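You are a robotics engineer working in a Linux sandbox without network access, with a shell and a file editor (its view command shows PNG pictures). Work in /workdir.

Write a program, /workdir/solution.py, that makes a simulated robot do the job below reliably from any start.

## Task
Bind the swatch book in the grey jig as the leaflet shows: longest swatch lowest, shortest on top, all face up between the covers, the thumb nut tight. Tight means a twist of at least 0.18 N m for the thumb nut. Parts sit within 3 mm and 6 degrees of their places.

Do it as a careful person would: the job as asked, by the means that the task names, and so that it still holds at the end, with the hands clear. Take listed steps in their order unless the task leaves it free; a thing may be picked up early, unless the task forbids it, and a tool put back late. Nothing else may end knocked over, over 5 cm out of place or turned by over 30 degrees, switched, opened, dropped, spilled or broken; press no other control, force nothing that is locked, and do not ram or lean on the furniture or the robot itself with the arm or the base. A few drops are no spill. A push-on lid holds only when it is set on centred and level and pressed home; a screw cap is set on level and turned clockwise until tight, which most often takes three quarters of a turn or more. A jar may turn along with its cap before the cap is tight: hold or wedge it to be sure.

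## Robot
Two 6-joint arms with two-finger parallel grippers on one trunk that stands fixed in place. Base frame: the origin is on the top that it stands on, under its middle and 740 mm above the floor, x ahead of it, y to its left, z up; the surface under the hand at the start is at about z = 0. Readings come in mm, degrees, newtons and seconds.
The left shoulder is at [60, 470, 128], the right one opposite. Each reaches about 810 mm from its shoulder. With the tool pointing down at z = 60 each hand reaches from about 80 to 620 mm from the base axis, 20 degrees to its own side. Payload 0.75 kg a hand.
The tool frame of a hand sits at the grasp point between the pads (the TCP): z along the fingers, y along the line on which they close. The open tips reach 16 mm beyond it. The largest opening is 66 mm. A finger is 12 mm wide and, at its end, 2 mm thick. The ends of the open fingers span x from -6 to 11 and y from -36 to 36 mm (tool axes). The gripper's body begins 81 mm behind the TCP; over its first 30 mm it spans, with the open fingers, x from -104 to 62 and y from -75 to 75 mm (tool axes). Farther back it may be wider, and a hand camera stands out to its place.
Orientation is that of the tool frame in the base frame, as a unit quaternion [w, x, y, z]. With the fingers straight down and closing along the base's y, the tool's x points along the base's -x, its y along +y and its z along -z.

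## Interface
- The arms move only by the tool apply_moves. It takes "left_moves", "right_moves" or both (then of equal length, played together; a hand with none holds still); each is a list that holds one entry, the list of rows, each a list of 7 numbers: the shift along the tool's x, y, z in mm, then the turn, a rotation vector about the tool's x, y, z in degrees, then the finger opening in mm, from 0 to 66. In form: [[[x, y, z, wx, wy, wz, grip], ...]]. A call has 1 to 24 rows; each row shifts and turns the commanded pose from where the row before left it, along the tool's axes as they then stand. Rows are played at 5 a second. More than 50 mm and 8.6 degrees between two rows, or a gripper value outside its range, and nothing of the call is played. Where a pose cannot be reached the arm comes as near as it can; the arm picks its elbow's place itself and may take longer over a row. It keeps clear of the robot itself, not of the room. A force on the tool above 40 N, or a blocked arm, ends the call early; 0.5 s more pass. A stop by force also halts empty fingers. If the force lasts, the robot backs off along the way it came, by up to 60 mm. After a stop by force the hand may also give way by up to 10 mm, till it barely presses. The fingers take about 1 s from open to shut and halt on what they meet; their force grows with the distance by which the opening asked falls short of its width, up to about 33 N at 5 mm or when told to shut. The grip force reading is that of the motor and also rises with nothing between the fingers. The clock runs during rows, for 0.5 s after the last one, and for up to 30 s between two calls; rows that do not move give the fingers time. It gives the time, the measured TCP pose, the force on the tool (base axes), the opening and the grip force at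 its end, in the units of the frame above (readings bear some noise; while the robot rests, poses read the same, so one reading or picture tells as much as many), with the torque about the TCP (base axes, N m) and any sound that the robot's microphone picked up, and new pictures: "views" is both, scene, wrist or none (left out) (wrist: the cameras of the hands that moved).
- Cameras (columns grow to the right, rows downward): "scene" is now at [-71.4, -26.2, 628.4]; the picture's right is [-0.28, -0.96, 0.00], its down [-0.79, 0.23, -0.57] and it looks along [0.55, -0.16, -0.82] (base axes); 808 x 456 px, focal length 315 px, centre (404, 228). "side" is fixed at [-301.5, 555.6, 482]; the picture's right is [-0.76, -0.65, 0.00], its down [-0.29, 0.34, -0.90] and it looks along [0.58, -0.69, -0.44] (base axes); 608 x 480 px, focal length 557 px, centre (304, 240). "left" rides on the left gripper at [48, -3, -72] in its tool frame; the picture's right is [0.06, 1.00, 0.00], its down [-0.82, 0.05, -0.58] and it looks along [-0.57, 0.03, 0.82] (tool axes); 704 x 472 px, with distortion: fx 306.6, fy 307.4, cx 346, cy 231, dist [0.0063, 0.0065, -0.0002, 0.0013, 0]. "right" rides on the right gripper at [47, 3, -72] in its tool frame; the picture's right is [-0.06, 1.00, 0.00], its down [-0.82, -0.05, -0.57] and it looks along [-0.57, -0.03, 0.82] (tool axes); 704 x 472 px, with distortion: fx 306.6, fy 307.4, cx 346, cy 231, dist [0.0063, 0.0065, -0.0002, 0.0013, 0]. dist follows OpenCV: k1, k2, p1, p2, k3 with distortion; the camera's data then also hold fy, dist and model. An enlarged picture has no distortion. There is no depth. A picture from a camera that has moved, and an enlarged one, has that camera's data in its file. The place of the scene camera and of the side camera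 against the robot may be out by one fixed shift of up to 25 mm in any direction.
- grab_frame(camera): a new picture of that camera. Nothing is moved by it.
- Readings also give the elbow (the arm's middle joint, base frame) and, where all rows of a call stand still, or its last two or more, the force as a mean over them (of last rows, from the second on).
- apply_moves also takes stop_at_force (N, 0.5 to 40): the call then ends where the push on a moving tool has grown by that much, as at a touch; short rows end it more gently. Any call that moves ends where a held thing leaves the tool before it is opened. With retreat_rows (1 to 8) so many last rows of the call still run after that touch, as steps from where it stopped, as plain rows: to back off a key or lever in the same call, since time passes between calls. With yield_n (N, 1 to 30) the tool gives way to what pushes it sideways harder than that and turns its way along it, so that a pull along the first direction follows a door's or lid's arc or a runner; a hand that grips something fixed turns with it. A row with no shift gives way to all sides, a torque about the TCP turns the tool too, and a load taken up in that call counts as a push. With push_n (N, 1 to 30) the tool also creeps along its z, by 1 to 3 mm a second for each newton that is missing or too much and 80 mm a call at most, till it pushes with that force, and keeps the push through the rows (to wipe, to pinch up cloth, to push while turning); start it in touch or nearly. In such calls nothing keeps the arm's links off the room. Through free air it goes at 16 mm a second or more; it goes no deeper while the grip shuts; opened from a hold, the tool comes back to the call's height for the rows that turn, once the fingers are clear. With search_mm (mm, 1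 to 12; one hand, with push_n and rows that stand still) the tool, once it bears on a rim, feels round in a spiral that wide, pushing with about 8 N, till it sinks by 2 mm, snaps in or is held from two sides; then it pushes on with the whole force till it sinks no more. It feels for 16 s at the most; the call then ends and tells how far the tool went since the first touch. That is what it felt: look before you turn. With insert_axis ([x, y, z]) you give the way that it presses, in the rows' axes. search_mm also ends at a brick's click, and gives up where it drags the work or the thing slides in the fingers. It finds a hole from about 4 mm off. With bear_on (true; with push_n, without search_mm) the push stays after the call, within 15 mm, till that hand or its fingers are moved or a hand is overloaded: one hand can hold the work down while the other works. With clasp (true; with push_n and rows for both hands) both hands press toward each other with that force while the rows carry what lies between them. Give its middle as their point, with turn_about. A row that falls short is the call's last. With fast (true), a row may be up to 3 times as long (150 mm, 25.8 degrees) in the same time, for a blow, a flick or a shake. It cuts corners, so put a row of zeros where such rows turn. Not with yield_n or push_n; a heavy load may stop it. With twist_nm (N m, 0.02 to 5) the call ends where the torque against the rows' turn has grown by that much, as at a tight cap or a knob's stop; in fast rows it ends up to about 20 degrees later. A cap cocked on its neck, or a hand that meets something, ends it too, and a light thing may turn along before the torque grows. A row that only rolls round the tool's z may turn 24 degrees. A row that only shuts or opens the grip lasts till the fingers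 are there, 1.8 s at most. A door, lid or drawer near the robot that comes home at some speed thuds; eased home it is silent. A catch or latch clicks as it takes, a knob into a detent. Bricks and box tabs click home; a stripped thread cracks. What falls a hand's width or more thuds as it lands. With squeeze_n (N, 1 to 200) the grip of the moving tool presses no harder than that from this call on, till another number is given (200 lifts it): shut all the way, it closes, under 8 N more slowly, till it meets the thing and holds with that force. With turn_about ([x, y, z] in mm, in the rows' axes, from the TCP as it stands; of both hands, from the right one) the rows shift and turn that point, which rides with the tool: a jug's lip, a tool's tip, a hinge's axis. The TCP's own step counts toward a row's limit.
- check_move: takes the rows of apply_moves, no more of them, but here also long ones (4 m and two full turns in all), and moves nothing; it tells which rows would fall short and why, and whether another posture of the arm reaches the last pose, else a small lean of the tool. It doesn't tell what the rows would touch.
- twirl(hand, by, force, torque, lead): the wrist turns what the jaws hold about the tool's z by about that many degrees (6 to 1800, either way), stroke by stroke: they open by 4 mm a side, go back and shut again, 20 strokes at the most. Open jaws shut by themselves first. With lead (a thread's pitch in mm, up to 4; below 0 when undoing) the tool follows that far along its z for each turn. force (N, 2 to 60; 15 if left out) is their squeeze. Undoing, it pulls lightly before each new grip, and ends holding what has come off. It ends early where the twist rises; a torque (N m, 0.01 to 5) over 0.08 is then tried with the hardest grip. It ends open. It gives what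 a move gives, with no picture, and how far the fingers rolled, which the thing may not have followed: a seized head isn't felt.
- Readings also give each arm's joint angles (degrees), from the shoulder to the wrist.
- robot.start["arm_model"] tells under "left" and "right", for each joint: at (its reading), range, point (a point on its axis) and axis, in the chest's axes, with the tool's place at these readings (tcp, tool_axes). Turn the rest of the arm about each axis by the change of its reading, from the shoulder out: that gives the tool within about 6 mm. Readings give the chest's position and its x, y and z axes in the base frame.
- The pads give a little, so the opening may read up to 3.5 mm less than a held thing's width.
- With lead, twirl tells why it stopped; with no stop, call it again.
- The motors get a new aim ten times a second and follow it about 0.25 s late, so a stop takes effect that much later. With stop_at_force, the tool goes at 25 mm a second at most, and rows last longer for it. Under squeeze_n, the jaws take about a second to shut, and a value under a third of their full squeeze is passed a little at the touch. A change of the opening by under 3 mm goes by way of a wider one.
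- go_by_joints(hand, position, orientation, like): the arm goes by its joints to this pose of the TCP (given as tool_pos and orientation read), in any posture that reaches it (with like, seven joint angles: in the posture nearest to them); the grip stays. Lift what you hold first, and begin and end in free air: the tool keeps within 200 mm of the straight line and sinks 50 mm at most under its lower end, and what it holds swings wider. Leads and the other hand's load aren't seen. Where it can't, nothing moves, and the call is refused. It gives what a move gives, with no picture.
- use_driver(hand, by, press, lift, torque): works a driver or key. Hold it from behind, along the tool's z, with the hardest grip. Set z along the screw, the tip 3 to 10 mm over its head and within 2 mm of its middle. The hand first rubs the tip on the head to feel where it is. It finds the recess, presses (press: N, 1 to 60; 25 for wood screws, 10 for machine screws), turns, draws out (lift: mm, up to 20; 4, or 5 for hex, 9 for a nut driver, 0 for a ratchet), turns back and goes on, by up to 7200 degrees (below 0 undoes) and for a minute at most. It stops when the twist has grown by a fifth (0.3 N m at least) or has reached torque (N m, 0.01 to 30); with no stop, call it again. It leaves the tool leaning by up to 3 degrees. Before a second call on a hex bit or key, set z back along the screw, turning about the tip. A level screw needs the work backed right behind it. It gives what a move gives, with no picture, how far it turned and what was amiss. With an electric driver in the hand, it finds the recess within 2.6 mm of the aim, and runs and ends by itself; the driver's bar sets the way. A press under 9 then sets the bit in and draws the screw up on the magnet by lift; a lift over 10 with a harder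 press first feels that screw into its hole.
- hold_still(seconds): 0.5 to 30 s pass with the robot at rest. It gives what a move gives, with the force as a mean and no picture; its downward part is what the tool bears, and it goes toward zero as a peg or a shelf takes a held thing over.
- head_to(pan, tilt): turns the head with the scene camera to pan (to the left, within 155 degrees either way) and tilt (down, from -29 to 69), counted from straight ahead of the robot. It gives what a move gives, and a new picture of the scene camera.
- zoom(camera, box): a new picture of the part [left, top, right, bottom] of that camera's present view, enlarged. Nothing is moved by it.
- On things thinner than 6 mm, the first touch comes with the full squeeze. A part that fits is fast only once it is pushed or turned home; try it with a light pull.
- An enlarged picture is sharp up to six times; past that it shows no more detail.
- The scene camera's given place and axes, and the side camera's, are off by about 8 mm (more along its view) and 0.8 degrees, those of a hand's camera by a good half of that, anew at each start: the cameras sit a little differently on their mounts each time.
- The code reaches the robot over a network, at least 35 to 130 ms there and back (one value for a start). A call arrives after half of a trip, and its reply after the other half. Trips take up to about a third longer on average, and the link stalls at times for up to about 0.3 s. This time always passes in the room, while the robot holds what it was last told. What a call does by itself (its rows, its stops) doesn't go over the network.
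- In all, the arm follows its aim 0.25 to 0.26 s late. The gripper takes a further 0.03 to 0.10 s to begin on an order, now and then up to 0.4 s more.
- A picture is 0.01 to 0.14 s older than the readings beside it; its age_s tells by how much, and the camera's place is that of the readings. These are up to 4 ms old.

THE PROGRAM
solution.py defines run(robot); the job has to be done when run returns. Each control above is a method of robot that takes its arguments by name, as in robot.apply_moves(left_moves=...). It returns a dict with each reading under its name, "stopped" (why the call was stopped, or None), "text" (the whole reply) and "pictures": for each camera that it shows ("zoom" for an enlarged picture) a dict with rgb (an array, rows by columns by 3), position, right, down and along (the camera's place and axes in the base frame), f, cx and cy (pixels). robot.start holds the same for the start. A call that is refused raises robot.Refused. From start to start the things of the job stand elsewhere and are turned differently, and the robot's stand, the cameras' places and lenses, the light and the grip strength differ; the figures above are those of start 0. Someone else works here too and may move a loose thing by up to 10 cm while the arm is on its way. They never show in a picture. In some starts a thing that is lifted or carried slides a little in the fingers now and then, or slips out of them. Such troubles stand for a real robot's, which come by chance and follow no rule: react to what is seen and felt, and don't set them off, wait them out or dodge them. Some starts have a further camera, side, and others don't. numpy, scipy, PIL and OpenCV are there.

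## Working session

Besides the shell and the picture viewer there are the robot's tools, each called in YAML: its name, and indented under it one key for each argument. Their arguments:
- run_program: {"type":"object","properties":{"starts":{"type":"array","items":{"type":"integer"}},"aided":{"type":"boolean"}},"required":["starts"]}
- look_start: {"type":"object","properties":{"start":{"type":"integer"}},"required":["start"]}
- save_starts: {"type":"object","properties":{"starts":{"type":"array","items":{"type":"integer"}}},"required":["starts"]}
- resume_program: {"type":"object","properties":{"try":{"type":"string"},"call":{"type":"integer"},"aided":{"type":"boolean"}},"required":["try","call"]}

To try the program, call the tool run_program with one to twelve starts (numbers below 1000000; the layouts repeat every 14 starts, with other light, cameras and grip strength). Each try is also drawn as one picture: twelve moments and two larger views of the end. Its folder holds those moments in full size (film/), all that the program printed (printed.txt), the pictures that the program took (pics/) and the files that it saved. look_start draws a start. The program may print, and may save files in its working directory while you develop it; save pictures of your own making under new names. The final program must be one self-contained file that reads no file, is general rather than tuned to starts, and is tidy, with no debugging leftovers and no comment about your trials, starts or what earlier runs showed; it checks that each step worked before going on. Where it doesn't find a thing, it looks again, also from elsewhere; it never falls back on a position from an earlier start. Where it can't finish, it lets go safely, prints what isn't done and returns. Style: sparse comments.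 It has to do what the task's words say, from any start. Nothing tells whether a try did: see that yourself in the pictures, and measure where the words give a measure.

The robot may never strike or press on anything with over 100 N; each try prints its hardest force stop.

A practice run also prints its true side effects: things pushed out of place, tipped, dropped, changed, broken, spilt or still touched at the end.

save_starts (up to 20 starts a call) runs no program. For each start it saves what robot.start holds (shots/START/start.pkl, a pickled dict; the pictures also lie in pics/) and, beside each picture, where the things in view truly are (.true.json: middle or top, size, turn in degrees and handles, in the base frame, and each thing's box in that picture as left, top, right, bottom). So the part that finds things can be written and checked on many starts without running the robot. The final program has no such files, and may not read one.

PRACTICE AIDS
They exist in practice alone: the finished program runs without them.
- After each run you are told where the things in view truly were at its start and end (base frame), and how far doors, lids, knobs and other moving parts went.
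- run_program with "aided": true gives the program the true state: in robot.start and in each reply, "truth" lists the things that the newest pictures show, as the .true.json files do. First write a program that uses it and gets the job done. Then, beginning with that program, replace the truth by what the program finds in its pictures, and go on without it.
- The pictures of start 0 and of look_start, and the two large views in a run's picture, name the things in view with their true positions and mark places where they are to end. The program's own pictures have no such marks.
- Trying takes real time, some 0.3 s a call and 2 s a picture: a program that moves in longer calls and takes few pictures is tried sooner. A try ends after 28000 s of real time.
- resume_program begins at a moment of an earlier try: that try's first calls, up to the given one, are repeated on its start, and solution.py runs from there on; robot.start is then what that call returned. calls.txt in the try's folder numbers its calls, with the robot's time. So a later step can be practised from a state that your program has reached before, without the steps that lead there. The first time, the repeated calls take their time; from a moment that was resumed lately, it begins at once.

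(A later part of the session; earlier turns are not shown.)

```bash
cd /workdir/dev; wc -l src/*.py; cat src/a_geom.py src/b_vision.py src/c_things.py
```

```text
   73 src/a_geom.py
  205 src/b_vision.py
  177 src/c_things.py
  208 src/d_arm.py
  131 src/e_survey.py
  128 src/f_hand.py
  463 src/g_job.py
 1385 total
"""Binds the swatch book: back cover into the jig, swatches from the longest up, front cover, thumb nut."""
import copy
from contextlib import suppress
from itertools import product

import cv2
import numpy as np
from scipy.optimize import linear_sum_assignment
from scipy.spatial.transform import Rotation


class Trouble(Exception):
    """A step that did not work out."""


# Poses are 4x4 matrices, lengths are in mm and angles in degrees.

def frame(R=np.eye(3), p=(0, 0, 0)):
    T = np.eye(4)
    T[:3, :3], T[:3, 3] = R, p
    return T


def turn(vector):
    return Rotation.from_rotvec(np.asarray(vector, float), degrees=True).as_matrix()


def twist(step):
    return frame(turn(step[3:]), step[:3])


def untwist(T):
    return np.r_[T[:3, 3], Rotation.from_matrix(T[:3, :3]).as_rotvec(degrees=True)]


def shift(x=0, y=0, z=0, yaw=0):
    return twist([x, y, z, 0, 0, yaw])


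def inv(T):
    return frame(T[:3, :3].T, -T[:3, :3].T @ T[:3, 3])


def act(T, points):
    return np.asarray(points, float) @ T[:3, :3].T + T[:3, 3]


def norm(v):
    return np.linalg.norm(v, axis=-1)


def unit(v):
    return v / np.maximum(norm(v), 1e-9)[..., None]


def square(M):
    u, _, vt = np.linalg.svd(M)
    return u @ vt


def yaw_of(T):
    return np.degrees(np.arctan2(T[1, 0], T[0, 0]))


def tilt_of(T):
    return np.degrees(np.arccos(np.clip(T[2, 2], -1, 1)))


def levelled(T):
    return frame(turn(unit(np.cross(T[:3, 2], [0, 0, 1])) * tilt_of(T)) @ T[:3, :3], T[:3, 3])


DOWN = frame(np.diag([-1.0, 1.0, -1.0]))


class Shot:
    """A picture, its camera, and the pixels that are known to show something in the way."""

    def __init__(self, picture, pose=None):
        axes = np.column_stack([picture['right'], picture['down'], picture['along']])
        self.pose = frame(square(axes), picture['position']) if pose is None else pose
        self.rgb = picture['rgb'].astype(np.float32)
        self.f = np.array([picture['f'], picture.get('fy', picture['f'])])
        self.centre = np.array([picture['cx'], picture['cy']]) - 0.5
        self.dist = picture.get('dist', [0] * 5)
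        self.clear = np.zeros(self.rgb.shape[:2], np.uint8)
        self.clear[3:-3, 3:-3] = 1
        self.foreign = None

    def project(self, points):
        """Pixels of points given in the camera's frame."""
        depth = np.maximum(points[..., 2], 1e-2)
        x, y = np.clip(points[..., 0] / depth, -4, 4), np.clip(points[..., 1] / depth, -4, 4)
        k1, k2, p1, p2, _ = self.dist
        r2 = x * x + y * y
        k = 1 + r2 * (k1 + r2 * k2)
        return np.stack([x * k + 2 * p1 * x * y + p2 * (r2 + 2 * x * x),
                         y * k + 2 * p2 * x * y + p1 * (r2 + 2 * y * y)], -1) * self.f + self.centre

    def pixels(self, T, points):
        return self.project(act(inv(self.pose) @ T, points))

    def hide(self, T, points, margin=3):
        hull = cv2.convexHull(np.round(self.pixels(T, points)).astype(np.int32))
        cv2.fillConvexPoly(self.clear, hull, 0)
        cv2.polylines(self.clear, [hull], True, 0, 2 * margin + 1)

    def shows(self, uv):
        return sample(self.clear, uv, cv2.INTER_NEAREST) > 0

    def colour(self, T, points):
        uv = self.pixels(T, points)
        uv = uv[self.shows(uv)]
        return np.median(sample(self.rgb, uv), axis=0) if len(uv) else np.zeros(3)

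    def vivid(self):
        """A copy in which hue counts for much more than brightness, so that shadows fade."""
        shot, grey = copy.copy(self), self.rgb.mean(2, keepdims=True)
        shot.rgb = 100 + 0.3 * grey + 3 * cv2.GaussianBlur(self.rgb - grey, (0, 0), 0.7)
        return shot

    def keyed(self, T, points, shades=()):
        """A copy that rates each pixel from 0 to 1 by how foreign it is to the colours common at these points."""
        shot, uv = copy.copy(self), self.pixels(T, points)
        uv = uv[self.shows(uv)]
        if len(uv) > 50:
            smooth = cv2.GaussianBlur(self.rgb, (0, 0), 0.8)
            cv2.setRNGSeed(0)
            _, labels, centres = cv2.kmeans(sample(smooth, uv), 10, None, (cv2.TERM_CRITERIA_MAX_ITER, 12, 0), 1,
                                            cv2.KMEANS_PP_CENTERS)
            common = centres[np.bincount(labels[:, 0], minlength=10) > 0.025 * len(uv)]
            common = [*common, *(shade * min(common, key=norm) for shade in shades)]
            apart = np.min([((smooth - c) ** 2).sum(2) - 0.75 * ((smooth - c) @ unit(c)) ** 2 for c in common], axis=0)
            shot.foreign = (apart / (apart + 15 ** 2)).astype(np.float32)
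        return shot


def sample(image, uv, method=cv2.INTER_LINEAR):
    grid = uv.reshape(len(uv), -1, 2).astype(np.float32)
    return cv2.remap(image, grid, None, method).reshape(uv.shape[:-1] + image.shape[2:])


# A shape maps the eye's place to points on its outline, their tangents and the part each belongs to.
# Outlines run anticlockwise round the material.

def trace(corners, spacing):
    """Evenly spaced points and tangents along a polyline."""
    corners = np.asarray(corners, float)
    legs = np.diff(corners, axis=0)
    marks = np.r_[0, np.cumsum(norm(legs))]
    count = max(int(marks[-1] / spacing), 1)
    run = (np.arange(count) + 0.5) * marks[-1] / count
    leg = np.searchsorted(marks, run) - 1
    return corners[leg] + unit(legs[leg]) * (run - marks[leg])[:, None], unit(legs[leg])


def block(xs, ys, zs):
    return np.array([[x, y, z] for x in xs for y in ys for z in zs], float)


def circle(radius, z, count=32):
    angle = np.arange(count) * 2 * np.pi / count
    return np.c_[radius * np.cos(angle), radius * np.sin(angle), np.full(count, z)]


def silhouette(solids, eye, spacing):
    """The outline of a union of convex solids seen from above."""
    def flat(points):
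        return ((points[:, :2] - eye[:2]) / np.maximum(eye[2] - points[:, 2:], 1)).astype(np.float32)

    hulls = [s[cv2.convexHull(flat(s), returnPoints=False)[:, 0]] for s in solids]
    pieces = []
    for index, hull in enumerate(hulls):
        points, tangents = trace(np.vstack([hull, hull[:1]]), spacing)
        free = np.ones(len(points), bool)
        for other in hulls[:index] + hulls[index + 1:]:
            free &= [cv2.pointPolygonTest(flat(other), tuple(map(float, p)), True) < -0.005 for p in flat(points)]
        pieces.append((points[free], tangents[free], np.full(free.sum(), index)))
    return tuple(np.concatenate(column) for column in zip(*pieces))


class Outline:
    """A shape at a pose as one shot sees it, with how its edges move when the pose changes."""

    def __init__(self, shot, T, shape):
        self.to_camera = inv(shot.pose) @ T
        self.points, tangents, self.parts = shape(inv(self.to_camera)[:3, 3])
        self.uv = shot.pixels(T, self.points)
        self.along = unit(shot.pixels(T, self.points + 0.1 * tangents) - self.uv)
        self.out = np.c_[-self.along[:, 1], self.along[:, 0]]
        self.scale = shot.f[0] / np.maximum(act(self.to_camera, self.points)[:, 2], 20)
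        self.slopes = np.stack([((shot.pixels(T @ twist(0.05 * e), self.points) - self.uv) * self.out).sum(1) / 0.05
                                for e in np.eye(6)], 1)
        self.seen = shot.shows(self.uv)


def contrast(inside, outside, seen):
    """How well an outline parts one even colour from its surroundings."""
    if inside.ndim == 2:
        return outside - inside
    own = ((inside * seen[..., None]).sum(1, keepdims=True) / (seen.sum(1)[:, None, None] + 1e-3)).astype(np.float32)
    near, far = norm(inside - own), norm(outside - own)
    return far / (far + 20) - near / (near + 20)


def crispness(inside, outside, seen):
    """How sharply the colour changes across an outline. Brightness counts little, so shadows do not."""
    change = norm((inside - outside) @ np.float32([[0.35, 1, 0], [0.35, -1, 1], [0.35, 0, -1]]))
    return change / (change + 25)


def search(shot, T, shape, spread, gaps=(5, 4, 3, 2, 1.4, 1), count=2500, rate=contrast, pinned=False):
    """Evolves poses round T toward the best rated one, comparing the picture at ever smaller gaps from the outline.
    If pinned, the height varies along the line of sight, so that the origin keeps its place in the picture."""
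    rng, spread = np.random.default_rng(0), np.array(spread, float) + 1e-3
    outline, eye, basis = Outline(shot, T, shape), act(inv(T), shot.pose[:3, 3]), np.eye(6)
    basis[2, :2] = pinned * eye[:2] / eye[2]
    rows = outline.slopes[outline.seen] @ basis.T / outline.scale[outline.seen, None]
    if len(rows) < 10:
        return T
    steps = rng.normal(size=(2 * count, 6)) * spread
    for gap in gaps:
        image = cv2.GaussianBlur(shot.rgb if shot.foreign is None else shot.foreign, (0, 0),
                                 0.35 * gap * np.median(outline.scale[outline.seen]))
        turned = np.einsum('hij,pj->hpi', turn(steps[:, 3:]), outline.points, optimize=True) + (steps @ basis)[:, None, :3]
        uv, reach = shot.project(act(outline.to_camera, turned)), outline.out * (gap * outline.scale)[:, None]
        seen = shot.shows(uv - reach) & shot.shows(uv + reach)
        rating = rate(sample(image, uv - reach), sample(image, uv + reach), seen)
        merit = (rating * seen).sum(1) / (seen.sum(1) + 0.15 * seen.shape[1])
        best = steps[np.argsort(0.004 * ((steps / spread) ** 2).sum(1) - merit)[:50]]
        scatter = np.linalg.inv(rows.T @ rows / len(rows) / (0.25 * gap) ** 2 + np.diag(4 / spread ** 2))
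        steps = np.vstack([best, best[rng.integers(50, size=count)] + rng.multivariate_normal([0] * 6, scatter, count)])
    return T @ twist(best[0] @ basis)


def edge_offsets(shot, outline, reach):
    """How far outward the picture's edge lies from each outline point, in pixels, and whether there is one."""
    across = np.arange(-reach - 3, reach + 3.1, 0.5)
    line = outline.uv[:, None] + across[:, None] * outline.out[:, None]
    colours = np.mean([sample(shot.rgb, line + k * outline.along[:, None]) for k in (-1.5, -0.5, 0.5, 1.5)], axis=0)
    strength = np.zeros(colours.shape[:2])
    strength[:, 2:-2] = norm(colours[:, 4:] + colours[:, 3:-1] - colours[:, 1:-3] - colours[:, :-4]) / 2
    peak = (strength >= np.roll(strength, 1, 1)) & (strength > np.roll(strength, -1, 1)) & (np.abs(across) <= reach)
    rank = peak * np.sqrt(strength) * np.exp(-0.5 * (across / reach) ** 2)
    if shot.foreign is not None:
        foreign = sample(shot.foreign, line)
        rank[:, 5:-5] *= 0.1 + np.maximum(foreign[:, 10:] - foreign[:, :-10], 0)
    rows, at = np.arange(len(line)), np.clip(rank.argmax(1), 1, len(across) - 2)
    before, top, after = (strength[rows, at + k] for k in (-1, 0, 1))
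    offsets = across[at] + 0.25 * (before - after) / np.minimum(before - 2 * top + after, -1e-6)
    return offsets, peak[rows, at] & (top > 7) & shot.shows(line[rows, at])


class Fit:
    """The pose that lays a shape's outline on the picture's edges, staying within about spread of a guess."""

    def __init__(self, shot, guess, shape, spread, start=None):
        stiffness = np.diag(1 / (np.array(spread, float) + 1e-3) ** 2)
        self.shot, self.pose = shot, guess if start is None else start
        for reach in (5, 3, 2) if shot.foreign is None else (9, 5, 3, 2):
            self.outline = outline = Outline(shot, self.pose, shape)
            offsets, found = edge_offsets(shot, outline, reach)
            J, drift, step = outline.slopes, untwist(inv(guess) @ self.pose), np.zeros(6)
            for cut in np.geomspace(reach + 1, 1.2, 6):
                weight = found * np.clip(1 - ((offsets - J @ step) / cut) ** 2, 0, 1) ** 2
                step = np.linalg.solve(J.T @ (weight[:, None] * J) + stiffness,
                                       J.T @ (weight * offsets) - stiffness @ drift)
            self.pose = self.pose @ twist(step)
        self.offsets, self.hits = offsets - J @ step, weight > 0.1

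    def support(self, *parts):
        """The share of the outline in view that has an edge under it."""
        chosen = self.outline.seen & (np.isin(self.outline.parts, parts) if parts else True)
        return (self.hits & chosen).sum() / max(chosen.sum(), 5)


def locate(shot, guess, shape, spread, **options):
    return Fit(shot, guess, shape, spread, search(shot, guess, shape, spread, **options))


# Cards have their origin on the top face at the hole or post, with x toward that end.
# The jig has its origin on the table under the post's place, the nut at the middle of its top.
HALF_WIDTH, HEAD, EYELET = 27.0, 15.5, 6.45
RAIL_TOP, WALL_TOP, POST_FOOT, POST_TOP, FINGER_TIP = 20.0, 62.9, 25.0, 75.0, 15.7
SIDES, HEAD_END, TAIL_END, RING = range(4)

JIG = [block((-189.3, 39.4), (-54.6, 54.6), (1.3, 10)), block((-10.5, 23.9), (-35.6, 35.6), (10, WALL_TOP))]
TIPS = np.array([[7.9, 0, FINGER_TIP], [-1.6, 0, FINGER_TIP]])
POST = np.vstack([circle(3, POST_FOOT - POST_TOP), circle(3, -1.3), circle(1.8, 0)])


class Card:
    width, close_up, eyelet, heel, shades = 2 * HALF_WIDTH, False, True, -47, ()

    def __init__(self, name, length, thickness):
        self.name, self.length, self.thickness = name, length, thickness
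        self.slides = [slide for slide in (0, 25, 45, -35, -70) if self.heel + slide > HEAD - length + 10]
        self.solid = block((HEAD - length, HEAD), (-HALF_WIDTH, HALF_WIDTH), (-thickness, 0))
        self.middle = shift(HEAD - length / 2)
        self.lookout = shift(HEAD - length + 22, 0, 110) @ DOWN
        face = block(np.arange(HEAD - length + 14, HEAD - 6, 1.3), np.arange(-21, 21.1, 1.1), [0])
        self.face = face[(np.abs(face[:, 1]) > 11) | (face[:, 0] < -12)]

    def shape(self, eye):
        points, tangents, _ = silhouette([self.solid], eye, 3)
        if eye[2] < 165:  # from close by, a visible cut face makes a double edge
            points, tangents = points[points[:, 2] > -0.1], tangents[points[:, 2] > -0.1]
        off_label = (points[:, 0] > HEAD - self.length + 12) | (points[:, 1] > 7) | (self.thickness > 4)
        points, tangents = points[off_label], tangents[off_label]
        parts = np.where(np.abs(tangents[:, 0]) > 0.5, SIDES, np.where(points[:, 0] > 0, HEAD_END, TAIL_END))
        if not self.eyelet:
            return points, tangents, parts
        ring = circle(EYELET, 0, 28)
        return (np.vstack([points, ring]), np.vstack([tangents, np.cross(unit(ring), [0, 0, 1])]),
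                np.r_[parts, [RING] * len(ring)])

    def onto_eyelet(self, shot, guess, reach):
        """Slides a guess over its plane to where an even ring stands out from even surroundings."""
        spots = block(*[np.arange(-reach, reach + 1)] * 2, [0])
        ring, rim = (shot.pixels(guess, spots[:, None] + circle(radius, 0, 16)) for radius in (5, 9))
        seen, ring, rim = shot.shows(rim).all(1), sample(shot.rgb, ring), sample(shot.rgb, rim)
        merit = seen * norm(ring.mean(1) - rim.mean(1)) / (norm(ring.std(1)) + norm(rim.std(1)) + 20)
        return guess @ shift(*spots[np.argmax(merit / (1 + (norm(spots) / 35) ** 4))])

    def match(self, shot, guess, spread):
        """The card's own colours tell its edges from its stripes and from edges behind it."""
        start, near, pinned = guess, np.minimum(spread, [6, 4, 8, 4, 5, 3]), self.eyelet and spread[0] > 3
        if pinned:
            start, near[:2] = self.onto_eyelet(shot, guess, 12 + 1.5 * spread[0]), 0.7
        if max(spread) > 6:
            start = search(shot, start, self.shape, [*near[:2], *spread[2:]] if pinned else spread, (5, 4, 3, 2), pinned=pinned)
        shot = shot.keyed(start, self.face, self.shades)
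        start = search(shot, start, self.shape, near, (3, 2, 1.4, 1), 1200, pinned=pinned)
        return Fit(shot, guess, self.shape, spread, start)

    def find(self, shot, guess, spread):
        fits = [self.match(shot, guess, spread)]
        if self.marked(fits[0]) < 0.8:  # a shadow can pass for the card's edge
            fit = self.match(shot.vivid(), guess, spread)
            fits.append(Fit(shot, guess, self.shape, spread, fit.pose) if self.eyelet else fit)
        return max(fits, key=lambda fit: fit.support(SIDES) + 2 * self.marked(fit))

    def marked(self, fit):
        return fit.support(RING)

    def shown_by(self, fit):
        return fit.support(SIDES) > 0.45 and self.marked(fit) > 0.62

    def is_whole_in(self, fit):
        """Whether the card's colour runs right to the tail, on one side of the label at least."""
        shot = fit.shot.keyed(fit.pose, self.face)
        corners = [block(HEAD - self.length + np.arange(2, 9), side * np.arange(6, 23), [0]) for side in (1, -1)]
        return min(np.median(sample(shot.foreign, shot.pixels(fit.pose, c))) for c in corners) < 0.55

    def grasp(self, pitch=0, slide=0, below=1.5):
        """The tool's pose on the card: by its long edges and, unless slid along, just behind the jig's walls."""
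        heel = shift(self.heel + slide, 0, -self.thickness - below)
        return heel @ twist([0, 0, 0, 0, -pitch, 0]) @ DOWN @ shift(*-TIPS[int(pitch < 0)])


class BackCover(Card):
    """It has the post in place of an eyelet, so it is known by its ends and its colour."""

    eyelet, heel, shades = False, -65, (0.75, 0.55)

    def marked(self, fit):
        sides = (fit.shot.colour(fit.pose, block(range(-150, -14, 2), side * np.arange(20, 25), [0])) for side in (1, -1))
        return all(red < 0.75 * min(green, blue) for red, green, blue in sides) * max(map(fit.support, (HEAD_END, TAIL_END)))


class Nut:
    name, length, width, thickness, close_up = 'thumb nut', 26.0, 26.0, 15.0, True
    slides = [0, 45, -45, 90]
    solid = np.vstack([circle(13.5, -thickness), circle(13.5, 0)])
    middle, lookout = shift(), shift(-25, 0, 90) @ DOWN

    def rim(self, eye, radius=13, z=-1.5):
        return circle(radius, z, 80), np.cross([0, 0, 1], circle(1, 0, 80)), np.zeros(80, int)

    def shape(self, eye):
        """The flat top, and round it the foot of the chamfer with its 18 flutes."""
        corners = circle(1, 0, 36) * np.tile([13.5, 12.55], 18)[:, None] - [0, 0, 1.5]
        points, tangents = trace(np.vstack([corners, corners[:1]]), 0.8)
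        return tuple(map(np.concatenate, zip(self.rim(eye, 11.5, 0), (points, tangents, [1] * len(points)))))

    def find(self, shot, guess, spread):
        start = search(shot, guess, self.rim, [*spread[:3], 0, 0, 0], gaps=(4, 3, 2, 1.4)) if spread[1] > 3 else guess
        spread = [*np.clip(spread[:3], [1, 0.7, 2], [3, 2, 6]), 0, 0, 7]
        start = search(shot, start, self.shape, spread, gaps=(0.8, 0.5, 0.3, 0.2), rate=crispness)
        fit = Fit(shot, start, self.shape, [0.3, 0.3, 1, 0, 0, 2])
        fit.pose = frame(guess[:3, :3], fit.pose[:3, 3])
        return fit

    def shown_by(self, fit):
        return fit.support(1) > 0.45

    def grasp(self, pitch=0, slide=0, below=0):
        """The tool's pose on the nut's axis, slid round it, with the tips high enough to pass over the jig's walls."""
        return shift(yaw=slide) @ shift(0.8, 0, 5.5 - below - self.thickness + FINGER_TIP) @ DOWN


BACK, FRONT, NUT = BackCover('back cover', 186, 5), Card('front cover', 78, 5), Nut()
CARDS = [BACK, *(Card('%d mm swatch' % length, length, 4) for length in range(176, 91, -12)), FRONT]
TOPS = RAIL_TOP + np.cumsum([card.thickness + 0.17 for card in CARDS])


def over(jig, pose):
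    x, y, _ = (inv(jig) @ pose)[:3, 3]
    return -190 < x < 50 and abs(y) < 45


def stair_shape(layer):
    """The sides of a card in the jig as far as it juts out from under the next, and the lowest card's tail."""
    tail, covered = HEAD - CARDS[layer].length, HEAD - CARDS[layer + 1].length - 1
    corners = [(covered, HALF_WIDTH), (tail, HALF_WIDTH), (tail, -HALF_WIDTH), (covered, -HALF_WIDTH)]
    points, tangents = trace([[*corner, TOPS[layer]] for corner in corners], 0.7)
    side = np.abs(tangents[:, 0]) > 0.5
    keep = side | ((layer == 0) & (points[:, 1] > 7))
    return lambda eye: (points[keep], tangents[keep], np.where(side, SIDES, TAIL_END)[keep])


def jig_shape(eye):
    return silhouette(JIG, eye, 3.5)


def tip_shape(eye):
    points, tangents, parts = silhouette([POST], eye, 0.5)
    return tuple(column[points[:, 2] > -10] for column in (points, tangents, parts))


def finger_corners(opening, side):
    """From the back edge of a finger round its tip to its front edge, in the tool's frame."""
    corners = np.array([[14.1, 15.7, -14], [7.9, 3.5, 15.7], [7.9, 0.1, 15.7], [-1.6, 0.1, 15.7], [-18.1, 4.7, -30]])
    return (corners + [0, opening / 2, 0]) * [1, side, 1]


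def fouls(jig, tool):
    """Whether the open hand at this pose would touch the jig's walls."""
    edge = [[7.9, 36.5, FINGER_TIP], [14.1, 48.7, -14], [22, 67, -48], [62, 75, -81], [62, 0, -81], [68, 0, -55]]
    points = trace(edge, 4)[0]
    points = act(inv(jig) @ tool, np.vstack([points, points * [1, -1, 1]]))
    return np.all((points > JIG[1].min(0) - 4) & (points < JIG[1].max(0) + 4), axis=1).any()


def finger_shape(opening):
    traced = [trace(finger_corners(opening, side)[::-side], 1.2) for side in (1, -1)]
    points, tangents = (np.vstack(column) for column in zip(*traced))
    return lambda eye: (points, tangents, (points[:, 1] > 0).astype(int))


def hide_fingers(shot, tool, opening):
    for side in (1, -1):
        corners = finger_corners(opening, side)
        beyond = [[22, side * (opening / 2 + 34), -48], [-31, side * (opening / 2 + 7), -66], [0, side * 110, -66]]
        shot.hide(tool, np.vstack([corners, beyond]), int(shot.f[0] / 90))
```

```bash
cd /workdir/dev; cat src/d_arm.py src/e_survey.py
```

```text
class Arm:
    """Brings the read tool pose onto a target by feeding each joint's lag forward."""

    JOINTS = [0, 1, 3, 4, 5, 6]

    def __init__(self, robot, name):
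        self.robot, self.name = robot, name
        self.side = 1 if name == 'left' else -1
        model, chest = robot.start['arm_model'][name], np.array(robot.start['chest position'])
        self.zero, self.limits, points, axes = (np.array(model[k], float)[self.JOINTS]
                                                for k in ('at', 'range', 'point', 'axis'))
        self.points, self.axes = points + chest, unit(axes)
        self.home = frame(square(np.array(model['tool_axes']).T), model['tcp'] + chest)
        self.lean = np.eye(3)
        self.take(robot.start)
        self.grip = 66
        self.resume()

    def take(self, reply):
        w, x, y, z = reply[self.name + '_orientation']
        self.read = frame(Rotation.from_quat([x, y, z, w]).as_matrix(), reply[self.name + '_tool_pos'])
        self.q = self.solve(self.read, np.array(reply[self.name + '_joint angles'])[self.JOINTS])
        self.width = reply[self.name + '_width']
        self.reply = reply

    @property
    def pose(self):
        """The read pose, with the tilt of the hand as its camera last showed it."""
        return frame(self.lean @ self.read[:3, :3], self.read[:3, 3])

    def chain(self, q):
        T, axes, points = np.eye(4), [], []
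        for axis, point, R in zip(self.axes, self.points, turn(self.axes * (q - self.zero)[:, None])):
            axes.append(T[:3, :3] @ axis)
            points.append(act(T, point))
            T = T @ frame(R, point - R @ point)
        T = T @ self.home
        return T, np.c_[np.radians(np.cross(axes, T[:3, 3] - np.array(points))), axes].T

    def solve(self, target, q):
        for _ in range(40):
            T, J = self.chain(q)
            error = np.r_[target[:3, 3] - T[:3, 3], untwist(target @ inv(T))[3:]]
            if np.abs(error).max() < 1e-3:
                break
            step = np.linalg.solve(J.T @ J + 1e-3 * np.eye(6), J.T @ error)
            q = q + step * min(1, 15 / np.abs(step).max())
            q[2] = max(q[2], self.limits[2, 0])
        return q

    def joints_for(self, target, q=None, margin=2):
        """Joint angles for a target, or None if it is out of reach."""
        target = frame(self.lean.T @ target[:3, :3], target[:3, 3])
        q = self.solve(target, self.q if q is None else q)
        near = np.abs(untwist(inv(target) @ self.chain(q)[0])).max() < 0.1
        return q if near and np.all(q > self.limits[:, 0] + margin) and np.all(q < self.limits[:, 1] - margin) else None

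    def posture(self, target):
        """Joint angles for a target from any side, with the elbow up."""
        away = target[:2, 3] - self.points[0, :2]
        bearing = -self.side * np.degrees(np.arctan2(away[1], away[0]))
        roll = (bearing + self.side * yaw_of(target @ DOWN) + 180) % 360 - 180
        return self.joints_for(target, np.array([bearing, 20, 60, 0, 100, roll]), margin=5)

    def ease(self, *targets):
        """How far the elbow stays bent at the worst of the targets; 0 if one is out of reach."""
        return min(0 if q is None else q[2] for q in map(self.posture, targets))

    def within_reach(self, target):
        """The target, drawn toward the shoulder and turned toward the arm's own way as far as need be."""
        for _ in range(15):
            if self.ease(target) > 20:
                break
            target = shift(*15 * unit(self.points[0, :2] - target[:2, 3])) @ target
            target = target @ shift(yaw=2 * np.sign(yaw_of(target @ DOWN)))
        return target

    def meets_itself(self, target):
        """Whether the robot's own body keeps the hand from a target, or would from one a little nearer."""
        target = shift(*10 * unit(self.points[0, :2] - target[:2, 3])) @ frame(self.lean.T @ target[:3, :3], target[:3, 3])
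        marks = self.chain(self.aim)[0], shift(z=120) @ target, target
        rows = [[*map(float, untwist(inv(a) @ b)), 66] for a, b in zip(marks, marks[1:])]
        return "robot's body" in self.robot.check_move(**{self.name + '_moves': [rows]})['text']

    def play(self, rows, **options):
        for first in range(0, len(rows), 24):
            part = [[float(v) for v in row] for row in rows[first:first + 24]]
            self.take(self.robot.apply_moves(**{self.name + '_moves': [part]}, **options))
            if self.reply['stopped']:
                self.resume()
                return False
        return True

    def resume(self):
        """Takes the aim up again after the robot has set it itself."""
        self.aim, self.sag, self.drag = self.q.copy(), np.zeros(6), np.zeros(6)

    def rows_to(self, aim):
        aim = np.clip(aim, self.limits[:, 0] + 0.5, self.limits[:, 1] - 0.5)
        row = untwist(inv(self.chain(self.aim)[0]) @ self.chain(aim)[0])
        pieces = int(max(norm(row[:3]) / 49, norm(row[3:]) / 8.4)) + 1
        marks = [twist(row * i / pieces) for i in range(pieces + 1)]
        self.aim = aim
        return [[*untwist(inv(a) @ b), self.grip] for a, b in zip(marks, marks[1:])]

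    def friction(self, target):
        """How far each joint trails its aim while it moves; the shoulder's share grows with the reach."""
        reach = norm(target[:2, 3] - self.points[0, :2])
        return np.array([0.24, np.interp(reach, [270, 540], [0.38, 0.78]), 0.38, 0.16, 0.09, 0.18])

    def move(self, *targets, step=35, learn=True):
        """One pass along straight lines through the targets. False if it was stopped."""
        q, here, way = self.q, self.pose, []
        for target in targets:
            delta = untwist(inv(here) @ target)
            count = int(1.5 * max(norm(delta[:3]) / step, norm(delta[3:]) / 7)) + 1 + (norm(delta[:3]) > 4)
            drag = np.zeros(6)
            for share in np.sin(np.linspace(0, np.pi / 2, count + 1)[1:]):
                wanted = self.joints_for(here @ twist(delta * share), q, margin=-1)
                if wanted is None:
                    raise Trouble('the %s hand cannot reach there' % self.name)
                moving = np.abs(wanted - q) > 0.035
                drag = np.where(moving, np.sign(wanted - q) * self.friction(target), drag)
                q = np.where(moving, wanted, q)
                way.append(q + self.sag + drag)
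            here = target
        self.drag = drag
        if not self.play([row for aim in way for row in self.rows_to(aim)] + self.pause()):
            return False
        if self.miss(here) > 20:
            self.sag /= 2
        elif learn:
            self.sag += (0.8 if norm(delta[:3]) > 30 else 0.5) * np.where(drag != 0, q - self.q, 0)
        return True

    def miss(self, target):
        """How far the tool is off a target. Its height counts half, being the hardest to hold."""
        return max(norm((self.pose - target)[:3, 3] * [1, 1, 0.5]), 2 * norm(untwist(inv(target) @ self.pose)[3:]))

    def goto(self, *targets, within=2.5, step=35):
        """Moves through free air and settles on the last target."""
        for _ in range(5):
            if not self.move(*targets, step=step):
                raise Trouble('the %s hand met something: %s' % (self.name, self.reply['stopped']))
            targets = targets[-1:]
            if self.miss(targets[0]) < within:
                break

    def sink(self, target, point=(0, 0, 0), within=0.8, press=10):
        """Comes down on a target in short steps. The heavy joints never turn back, as their friction would throw the
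        hand off; the wrist keeps a point of the tool over its mark. False if something holds the hand up."""
        mark, owed, spare = act(target, point), 0, 3
        for _ in range(25):
            here = act(self.pose, point)
            (*aside, rise), yaw = mark - here, yaw_of(target @ inv(self.pose))
            spare -= rise > -1
            if rise > -1 and (max(norm(aside), 1.5 * abs(yaw)) < within or spare < 0):
                return True
            down = np.clip(-0.5 * rise, np.clip(-rise - 0.5, 0, 3), 9)
            J = self.chain(self.q)[1]
            swing = np.cross(np.radians(J[3:, 3:].T), here - self.read[:3, 3]).T + J[:3, 3:]
            change = np.linalg.solve(J, [0, 0, -down, 0, 0, 0])
            change[3:] += 0.7 * np.linalg.solve(np.vstack([swing[:2], J[5, 3:]]), [*aside, yaw])
            least = np.repeat([0.03 * down + 0.02, 0.03], 3)
            turning = (np.abs(change) > least) & (change * self.drag <= 0)
            lag = self.aim - self.q - self.sag - self.drag
            lag[3:] = np.clip(lag[3:], -0.5, 0.5)
            self.drag = np.where(turning, 0.6 * np.sign(change) * self.friction(target), self.drag)
            if not self.play(self.rows_to(self.q + self.sag + self.drag + lag + change) + self.pause()):
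                return False
            owed = max(owed + down - here[2] + act(self.pose, point)[2], 0)
            if owed > press:
                break
        self.play(self.rows_to(self.q + self.sag + self.drag) + self.pause())
        return False

    def pause(self, rows=1):
        return [[0] * 6 + [self.grip]] * rows

    def roll(self, angle, step=24, **options):
        """Turns the last joint alone, clockwise as seen from above. False if it was stopped."""
        count = int(abs(angle) / step) + 1
        self.aim[5] -= self.side * angle
        return self.play([[0, 0, 0, 0, 0, angle / count, self.grip]] * count, **options)

    def roll_left(self, way):
        """How far the last joint can still turn clockwise (1) or anticlockwise (-1)."""
        return 155 + way * self.side * self.q[5]

    def travel(self, target, within=6):
        """Rises, crosses the table and comes down on the target, rolling the wrist the way it has room for."""
        goal = self.posture(target)
        if goal is None:
            raise Trouble('the %s hand cannot reach there' % self.name)
        height = max(self.read[2, 3], target[2, 3])
        count = int(np.abs(goal - self.q)[[0, 5]].max() / 60) + 2
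        way = []
        for q in np.linspace(self.q, goal, count):
            T = self.chain(q)[0]
            way.append(frame(self.lean @ T[:3, :3], [*T[:2, 3], height]))
        way = [T for T in way if min(norm(untwist(inv(end) @ T)) for end in (self.pose, target)) > 15 and self.ease(T)]
        self.goto(*way, target, within=within)

    def set_grip(self, opening, **options):
        self.grip = opening
        self.play(self.pause(2), **options)


class Plan(Shot):
    """Scene pictures joined into one view straight down, a pixel to the millimetre at the given height."""

    NEAR, FAR, WIDE = 40, 660, 660

    def __init__(self, shots, level=RAIL_TOP):
        self.level, eye = level, shots[0].pose[:3, 3]
        x, y = np.mgrid[self.FAR:self.NEAR:-1, self.WIDE:-self.WIDE:-1]
        ground = np.stack([x, y, np.full(x.shape, level)], -1)
        total, weights = np.zeros(ground.shape), np.full(x.shape + (1,), 1e-6)
        for shot in shots:
            uv = shot.pixels(np.eye(4), ground)
            weight = sample(cv2.distanceTransform(shot.clear, cv2.DIST_L2, 3), uv)[..., None] ** 2
            total, weights = total + weight * sample(shot.rgb, uv), weights + weight
        super().__init__({'rgb': total / weights, 'position': eye, 'f': eye[2] - level,
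                          'right': [0, -1, 0], 'down': [-1, 0, 0], 'along': [0, 0, -1],
                          'cx': self.WIDE - eye[1] + 0.5, 'cy': self.FAR - eye[0] + 0.5})
        self.clear &= weights[..., 0] > 1
        self.table = np.median(self.rgb[self.clear > 0], axis=0)
        self.tint = cv2.GaussianBlur(self.rgb / self.table, (0, 0), 1)

    def place(self, uv, z, yaw=0):
        eye = self.pose[:3, 3]
        ray = np.array([self.FAR - uv[1], self.WIDE - uv[0], self.level]) - eye
        return shift(*(eye + ray * (eye[2] - z) / self.f[0]), yaw)

    def peaks(self, response, least, count):
        response = (response * self.clear).astype(np.float32)
        v, u = np.nonzero((response == cv2.dilate(response, np.ones((21, 21)))) & (response > least))
        return [(u[i], v[i]) for i in np.argsort(-response[v, u])[:count]]

    def strips(self, mask, least_width, least_area, z):
        """The middle of each large patch of a mask, once for each way along it."""
        disc = cv2.getStructuringElement(cv2.MORPH_ELLIPSE, (least_width, least_width))
        mask = cv2.morphologyEx((mask * self.clear).astype(np.uint8), cv2.MORPH_CLOSE, np.ones((7, 7)))
        mask = cv2.morphologyEx(mask, cv2.MORPH_OPEN, disc)
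        for contour in cv2.findContours(mask, cv2.RETR_EXTERNAL, cv2.CHAIN_APPROX_NONE)[0]:
            if least_area < cv2.contourArea(contour) < 4 * least_area:
                middle, (a, b), angle = cv2.minAreaRect(contour)
                yield [self.place(middle, z, flip - angle - 90 * (a > b)) for flip in (0, 180)]

    def find_jig(self):
        dark = (self.tint.max(2) < 0.68) & (self.tint.min(2) > 0.65 * self.tint.max(2))
        fits = [locate(self, middle @ shift(70, 0, -10), jig_shape, [12, 8, 12, 0.7, 0.7, 4])
                for ways in self.strips(dark, 61, 16000, 10) for middle in ways]
        return max((fit for fit in fits if fit.support() > 0.7), key=Fit.support, default=None)

    def find_back_cover(self):
        """Poses of long teal cards, each with its head at the end that shows the brass post best."""
        def post(fit):
            line = np.outer(range(15, 46, 3), [0, 0, 1])
            return max(brassiness(self.colour(fit.pose @ twist([0, 0, 0, roll, 0, 0]), line) / self.table)
                       for roll in range(-45, 46, 3))

        red, green, blue = np.moveaxis(self.tint, 2, 0)
        teal = (red < 0.62 * np.minimum(green, blue)) & (np.abs(green - blue) < 0.25 * green)
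        fits = [max((locate(self, middle @ inv(BACK.middle), BACK.shape, [6, 6, 3, 12, 2, 3]) for middle in ways), key=post)
                for ways in self.strips(teal, 19, 4300, self.level)]
        return [fit.pose for fit in sorted(fits, key=post, reverse=True) if fit.support() > 0.45]

    def card_at(self, spot):
        """Reads the outline round an eyelet. Returns its pose, its colour, and how well each card's length fits it."""
        xs, yaws, ends = np.arange(HEAD + 3, -190, -1.5), np.arange(0, 360, 2), np.arange(-21, 22, 7)
        ys = np.r_[np.outer(HALF_WIDTH + np.array([-8, -3.5, 3.5]), [1, -1]).ravel(), ends]
        origin, grid = self.place(spot, self.level), block(xs, ys, [0])
        own = self.colour(origin, np.vstack([circle(10, 0), circle(12, 0)]))
        uv = self.pixels(origin, grid @ turn(np.outer(yaws, [0, 0, -1])))
        apart = norm(sample(self.rgb, uv) - own).reshape(len(yaws), len(xs), len(ys))
        other = apart / (apart + 25)
        sides = other[..., :6] @ [-0.5, -0.5, -0.5, -0.5, 1, 1]
        across = other[..., 6:].mean(2)
        step = across[:, 4:] - across[:, :-4]
        merit = (np.cumsum(sides[:, 2:-2] - 0.25, axis=1) + 36 * (step - step[:, :1]))[:, 45:]
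        pose, lengths = origin @ shift(yaw=yaws[merit.max(1).argmax()]), HEAD - xs[47:-2]
        fits = [merit[:, np.abs(lengths - card.length) < 4.5].max() / card.length ** 0.5 for card in CARDS[1:]]
        return pose, np.log(self.colour(pose, FRONT.face) / self.table + 1e-3), np.array(fits)

    def find_cards(self):
        """What card_at reads at each eyelet, the clearest card first."""
        def around(image, inner, outer):
            radius = np.hypot(*np.mgrid[-13:14, -13:14])
            kernel = ((radius >= inner) & (radius <= outer)).astype(np.float32)
            return cv2.filter2D(image, -1, kernel / kernel.sum())

        rim = around(self.tint, 9, 12)
        unevenness = np.sqrt(np.abs(around(self.tint ** 2, 9, 12) - rim ** 2).sum(2))
        response = norm(around(self.tint, 0, 6.5) - rim) / (unevenness + 0.15)
        found = [self.card_at(spot) for spot in self.peaks(response, 1.5, 30)]
        return sorted((card for card in found if card[2].max() > 2), key=lambda card: -card[2].max())

    def card_colours(self):
        """Tells the cards apart by their lengths while they all lie flat, and returns the colour of each."""
        found = self.find_cards()
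        fits = np.reshape([fits for _, _, fits in found], (-1, len(CARDS) - 1)).T
        cards, chosen = linear_sum_assignment(fits, maximize=True)
        if len(cards) < len(fits) or fits[cards, chosen].min() < 4:
            raise Trouble('not all the cards are to be seen')
        return {card.name: found[index][1] for card, index in zip(CARDS[1:], chosen)}

    def find_card(self, card, colours):
        """The pose of the clearest card of this one's colour, in a list that is empty if there is none."""
        def gap(colour, name):
            return norm((colour - colours[name]) @ [[0.2, 1, 0], [0.2, -1, 1], [0.2, 0, -1]])

        return [pose for pose, colour, _ in self.find_cards()
                if gap(colour, card.name) <= min(0.2, *(gap(colour, name) for name in colours))][:1]

    def find_nuts(self):
        """Places of round brass things, the likeliest first."""
        brass = np.clip(brassiness(self.tint), 0, 0.75).astype(np.float32)
        radius = np.hypot(*np.mgrid[-26:27, -26:27])
        core, rim = radius < 12, (radius > 21) & (radius < 26)
        response = cv2.filter2D(brass, -1, core / core.sum() - rim / rim.sum())
        return [self.place(uv, NUT.thickness / 2) @ shift(z=NUT.thickness / 2) for uv in self.peaks(response, 0.35, 3)]

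    def bare_spots(self, part):
        """Places on the table between the arms for a part and the fingers beside it, the barest first."""
        marks = norm(self.tint - cv2.GaussianBlur(self.tint, (0, 0), 6)) + 0.2 * norm(self.tint - 1)
        marks = np.where(self.clear, marks, 1).astype(np.float32)
        area = block(np.arange(-part.length / 2 - 15, part.length / 2 + 16, 4), np.arange(-44, 45, 4), [0])
        spots = [shift(x, y, 0, yaw) for x in range(100, 361, 15) for y in range(-150, 151, 15)
                 for yaw in range(-80, 81, 20)]
        spots.sort(key=lambda spot: (sample(marks, self.pixels(spot, area)) ** 4).mean())
        return [spot @ inv(part.middle) @ shift(z=part.thickness) for spot in spots]


def brassiness(tint):
    red, green, blue = np.moveaxis(tint, -1, 0)
    return (np.minimum(red, 1.3 * green) - blue) / (np.maximum(red, green) + 0.05)
```

```bash
cd /workdir/dev; cat src/f_hand.py
```

```text
class Hand(Arm):
    """An arm with its camera. Places are kept as this hand sees them, since each arm reads a little off."""

    def __init__(self, robot, name):
        super().__init__(robot, name)
        self.lens = Shot(robot.start['pictures'][name])
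        self.nominal = self.mount = inv(self.read) @ self.lens.pose
        self.offset = np.eye(4)
        self.jig = self.jig_lean = self.pitch = None
        self.part = self.held = None

    def shot(self, fingers=True, box=None):
        if box is None:
            shot = Shot(self.robot.grab_frame(camera=self.name)['pictures'][self.name])
        else:
            shot = Shot(self.robot.zoom(camera=self.name, box=[int(v) for v in box])['pictures']['zoom'])
        self.read = shot.pose @ inv(self.nominal)
        shot.pose = self.pose @ self.mount
        if fingers:
            hide_fingers(shot, self.pose, self.width + 1)
        return shot

    def close_up(self, place, reach):
        """An enlarged picture of all that lies within reach of a place."""
        centre = act(inv(self.pose @ self.mount), place)
        half = np.clip(reach * self.lens.f[0] / centre[2], 40, 150) * np.array([1.5, 1])
        middle = np.clip(self.lens.project(centre), half, self.lens.rgb.shape[1::-1] - half)
        return self.shot(box=np.r_[middle - half, middle + half])

    def park(self, forward=0):
        spot = shift(300 + forward, 330 * self.side, 260) @ DOWN
        if norm(spot[:3, 3] - self.read[:3, 3]) > 25:
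            self.travel(spot, within=20)

    def rise(self, height):
        if self.read[2, 3] < height - 8:
            self.goto(self.within_reach(shift(z=height - self.read[2, 3]) @ self.pose), within=10)

    def calibrate(self):
        """Finds how the camera really sits from the outline of the fingers."""
        for forward in (0, -70, 50, -35):
            self.park(forward)
            shot = self.shot(fingers=False)
            fit = locate(shot, self.pose, finger_shape(self.width), [6, 4, 6, 0.45, 0.45, 0.45],
                         gaps=(3, 2.5, 2, 1.5, 1, 0.7, 0.5))
            if min(fit.support(0), fit.support(1)) > 0.8:
                self.mount = inv(fit.pose) @ shot.pose
                return
        raise Trouble('the %s camera does not show its fingers' % self.name)

    def align(self, seen, known):
        """Takes a thing whose turn is known as the measure of the hand's own, and returns its place anew."""
        before = self.pose
        self.lean = square(known[:3, :3] @ seen[:3, :3].T @ self.lean)
        return frame(square(known[:3, :3]), (self.pose @ inv(before) @ seen)[:3, 3])

    def see_jig(self, spread):
        """Measures the jig from where the hand is, and returns the picture."""
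        shot = self.shot()
        fit = Fit(shot, self.jig, jig_shape, np.minimum(spread, [1.5, 1.5, 1.5, 0.5, 0.5, 0.5]))
        if max(spread) > 4 or min(fit.support(), fit.support(1)) < 0.9:
            fit = max(fit, locate(shot, self.jig, jig_shape, spread), key=lambda fit: fit.support() + fit.support(1))
        if fit.support() < 0.6:
            raise Trouble('the %s camera does not show the jig' % self.name)
        self.jig, self.jig_lean = self.align(fit.pose, self.jig), self.lean
        shot.pose = self.pose @ self.mount
        return shot

    def see(self, part, guess, spread, shot=None, wider=None):
        shot = self.close_up(guess[:3, 3], 25 + 2 * spread[0]) if part.close_up else shot or self.shot()
        fit = part.find(shot, guess, spread)
        if part.shown_by(fit):
            return fit
        if wider is None:
            raise Trouble('the %s is not where it was' % part.name)
        return self.see(part, guess, wider, shot)

    def holds(self, part):
        return part.width - 5 < self.width < part.width + 3 and self.grip < self.width

    def check_hold(self):
        if not self.holds(self.part):
            raise Trouble('the %s has slipped out' % self.part.name)

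    def see_held(self, spread):
        """Measures how the held part sits in the fingers, and returns how far it has shifted in them."""
        self.check_hold()
        before, fit = self.held, self.see(self.part, self.pose @ self.held, spread, wider=[8, 2, 7, 3, 8, 2])
        self.held = inv(self.pose) @ fit.pose
        return norm((self.held - before)[:3, 3])

    def seize(self, part, pose, pitch, slide=0):
        """Comes down on a part by sight and shuts the fingers on it."""
        def corrected(spread, wider=None):
            try:
                return self.see(part, pose, spread, wider=wider).pose
            except Trouble:
                if norm((pose - self.jig)[:2, 3]) > 10:  # between the walls a card's head may lie in deep shadow
                    raise
                return pose

        below = -0.5 if over(self.jig, pose) and part is not BACK else np.clip(pose[2, 3] - part.thickness - 5, 0, 1.5)
        grasp = part.grasp(pitch, slide, below)
        self.travel(shift(z=30) @ pose @ grasp, within=3)
        pose = corrected([4, 4, 4, 1.5, 1.5, 1.5], [8, 8, 10, 4, 4, 3])
        if part is not NUT and tilt_of(pose) < 3:
            pose = self.align(pose, levelled(pose))
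        self.grip = min(part.width + 18, 66)
        self.move(shift(z=7) @ pose @ shift(z=10) @ grasp)
        self.sink(pose @ shift(z=10) @ grasp, within=2)
        pose = corrected([1.5, 1.5, 1.5, 0.7, 0.7, 0.7])
        self.sink(pose @ grasp, (0, 0, FINGER_TIP), press=7)
        self.part, self.held = part, inv(self.pose) @ pose
        self.set_grip(0)
        if not self.holds(part):
            raise Trouble('the fingers missed the %s' % part.name)

    def feel(self):
        """Feels the held part onto what lies under it, then touches down anew to leave the hand without a load."""
        if self.play(self.pause(6), push_n=5, search_mm=4) and self.play([[0, 0, 3, 0, 0, 0, 0]] * 2, stop_at_force=1):
            self.resume()

    def let_go(self):
        if self.grip < 66:
            self.set_grip(66)
        self.part = self.held = None
```

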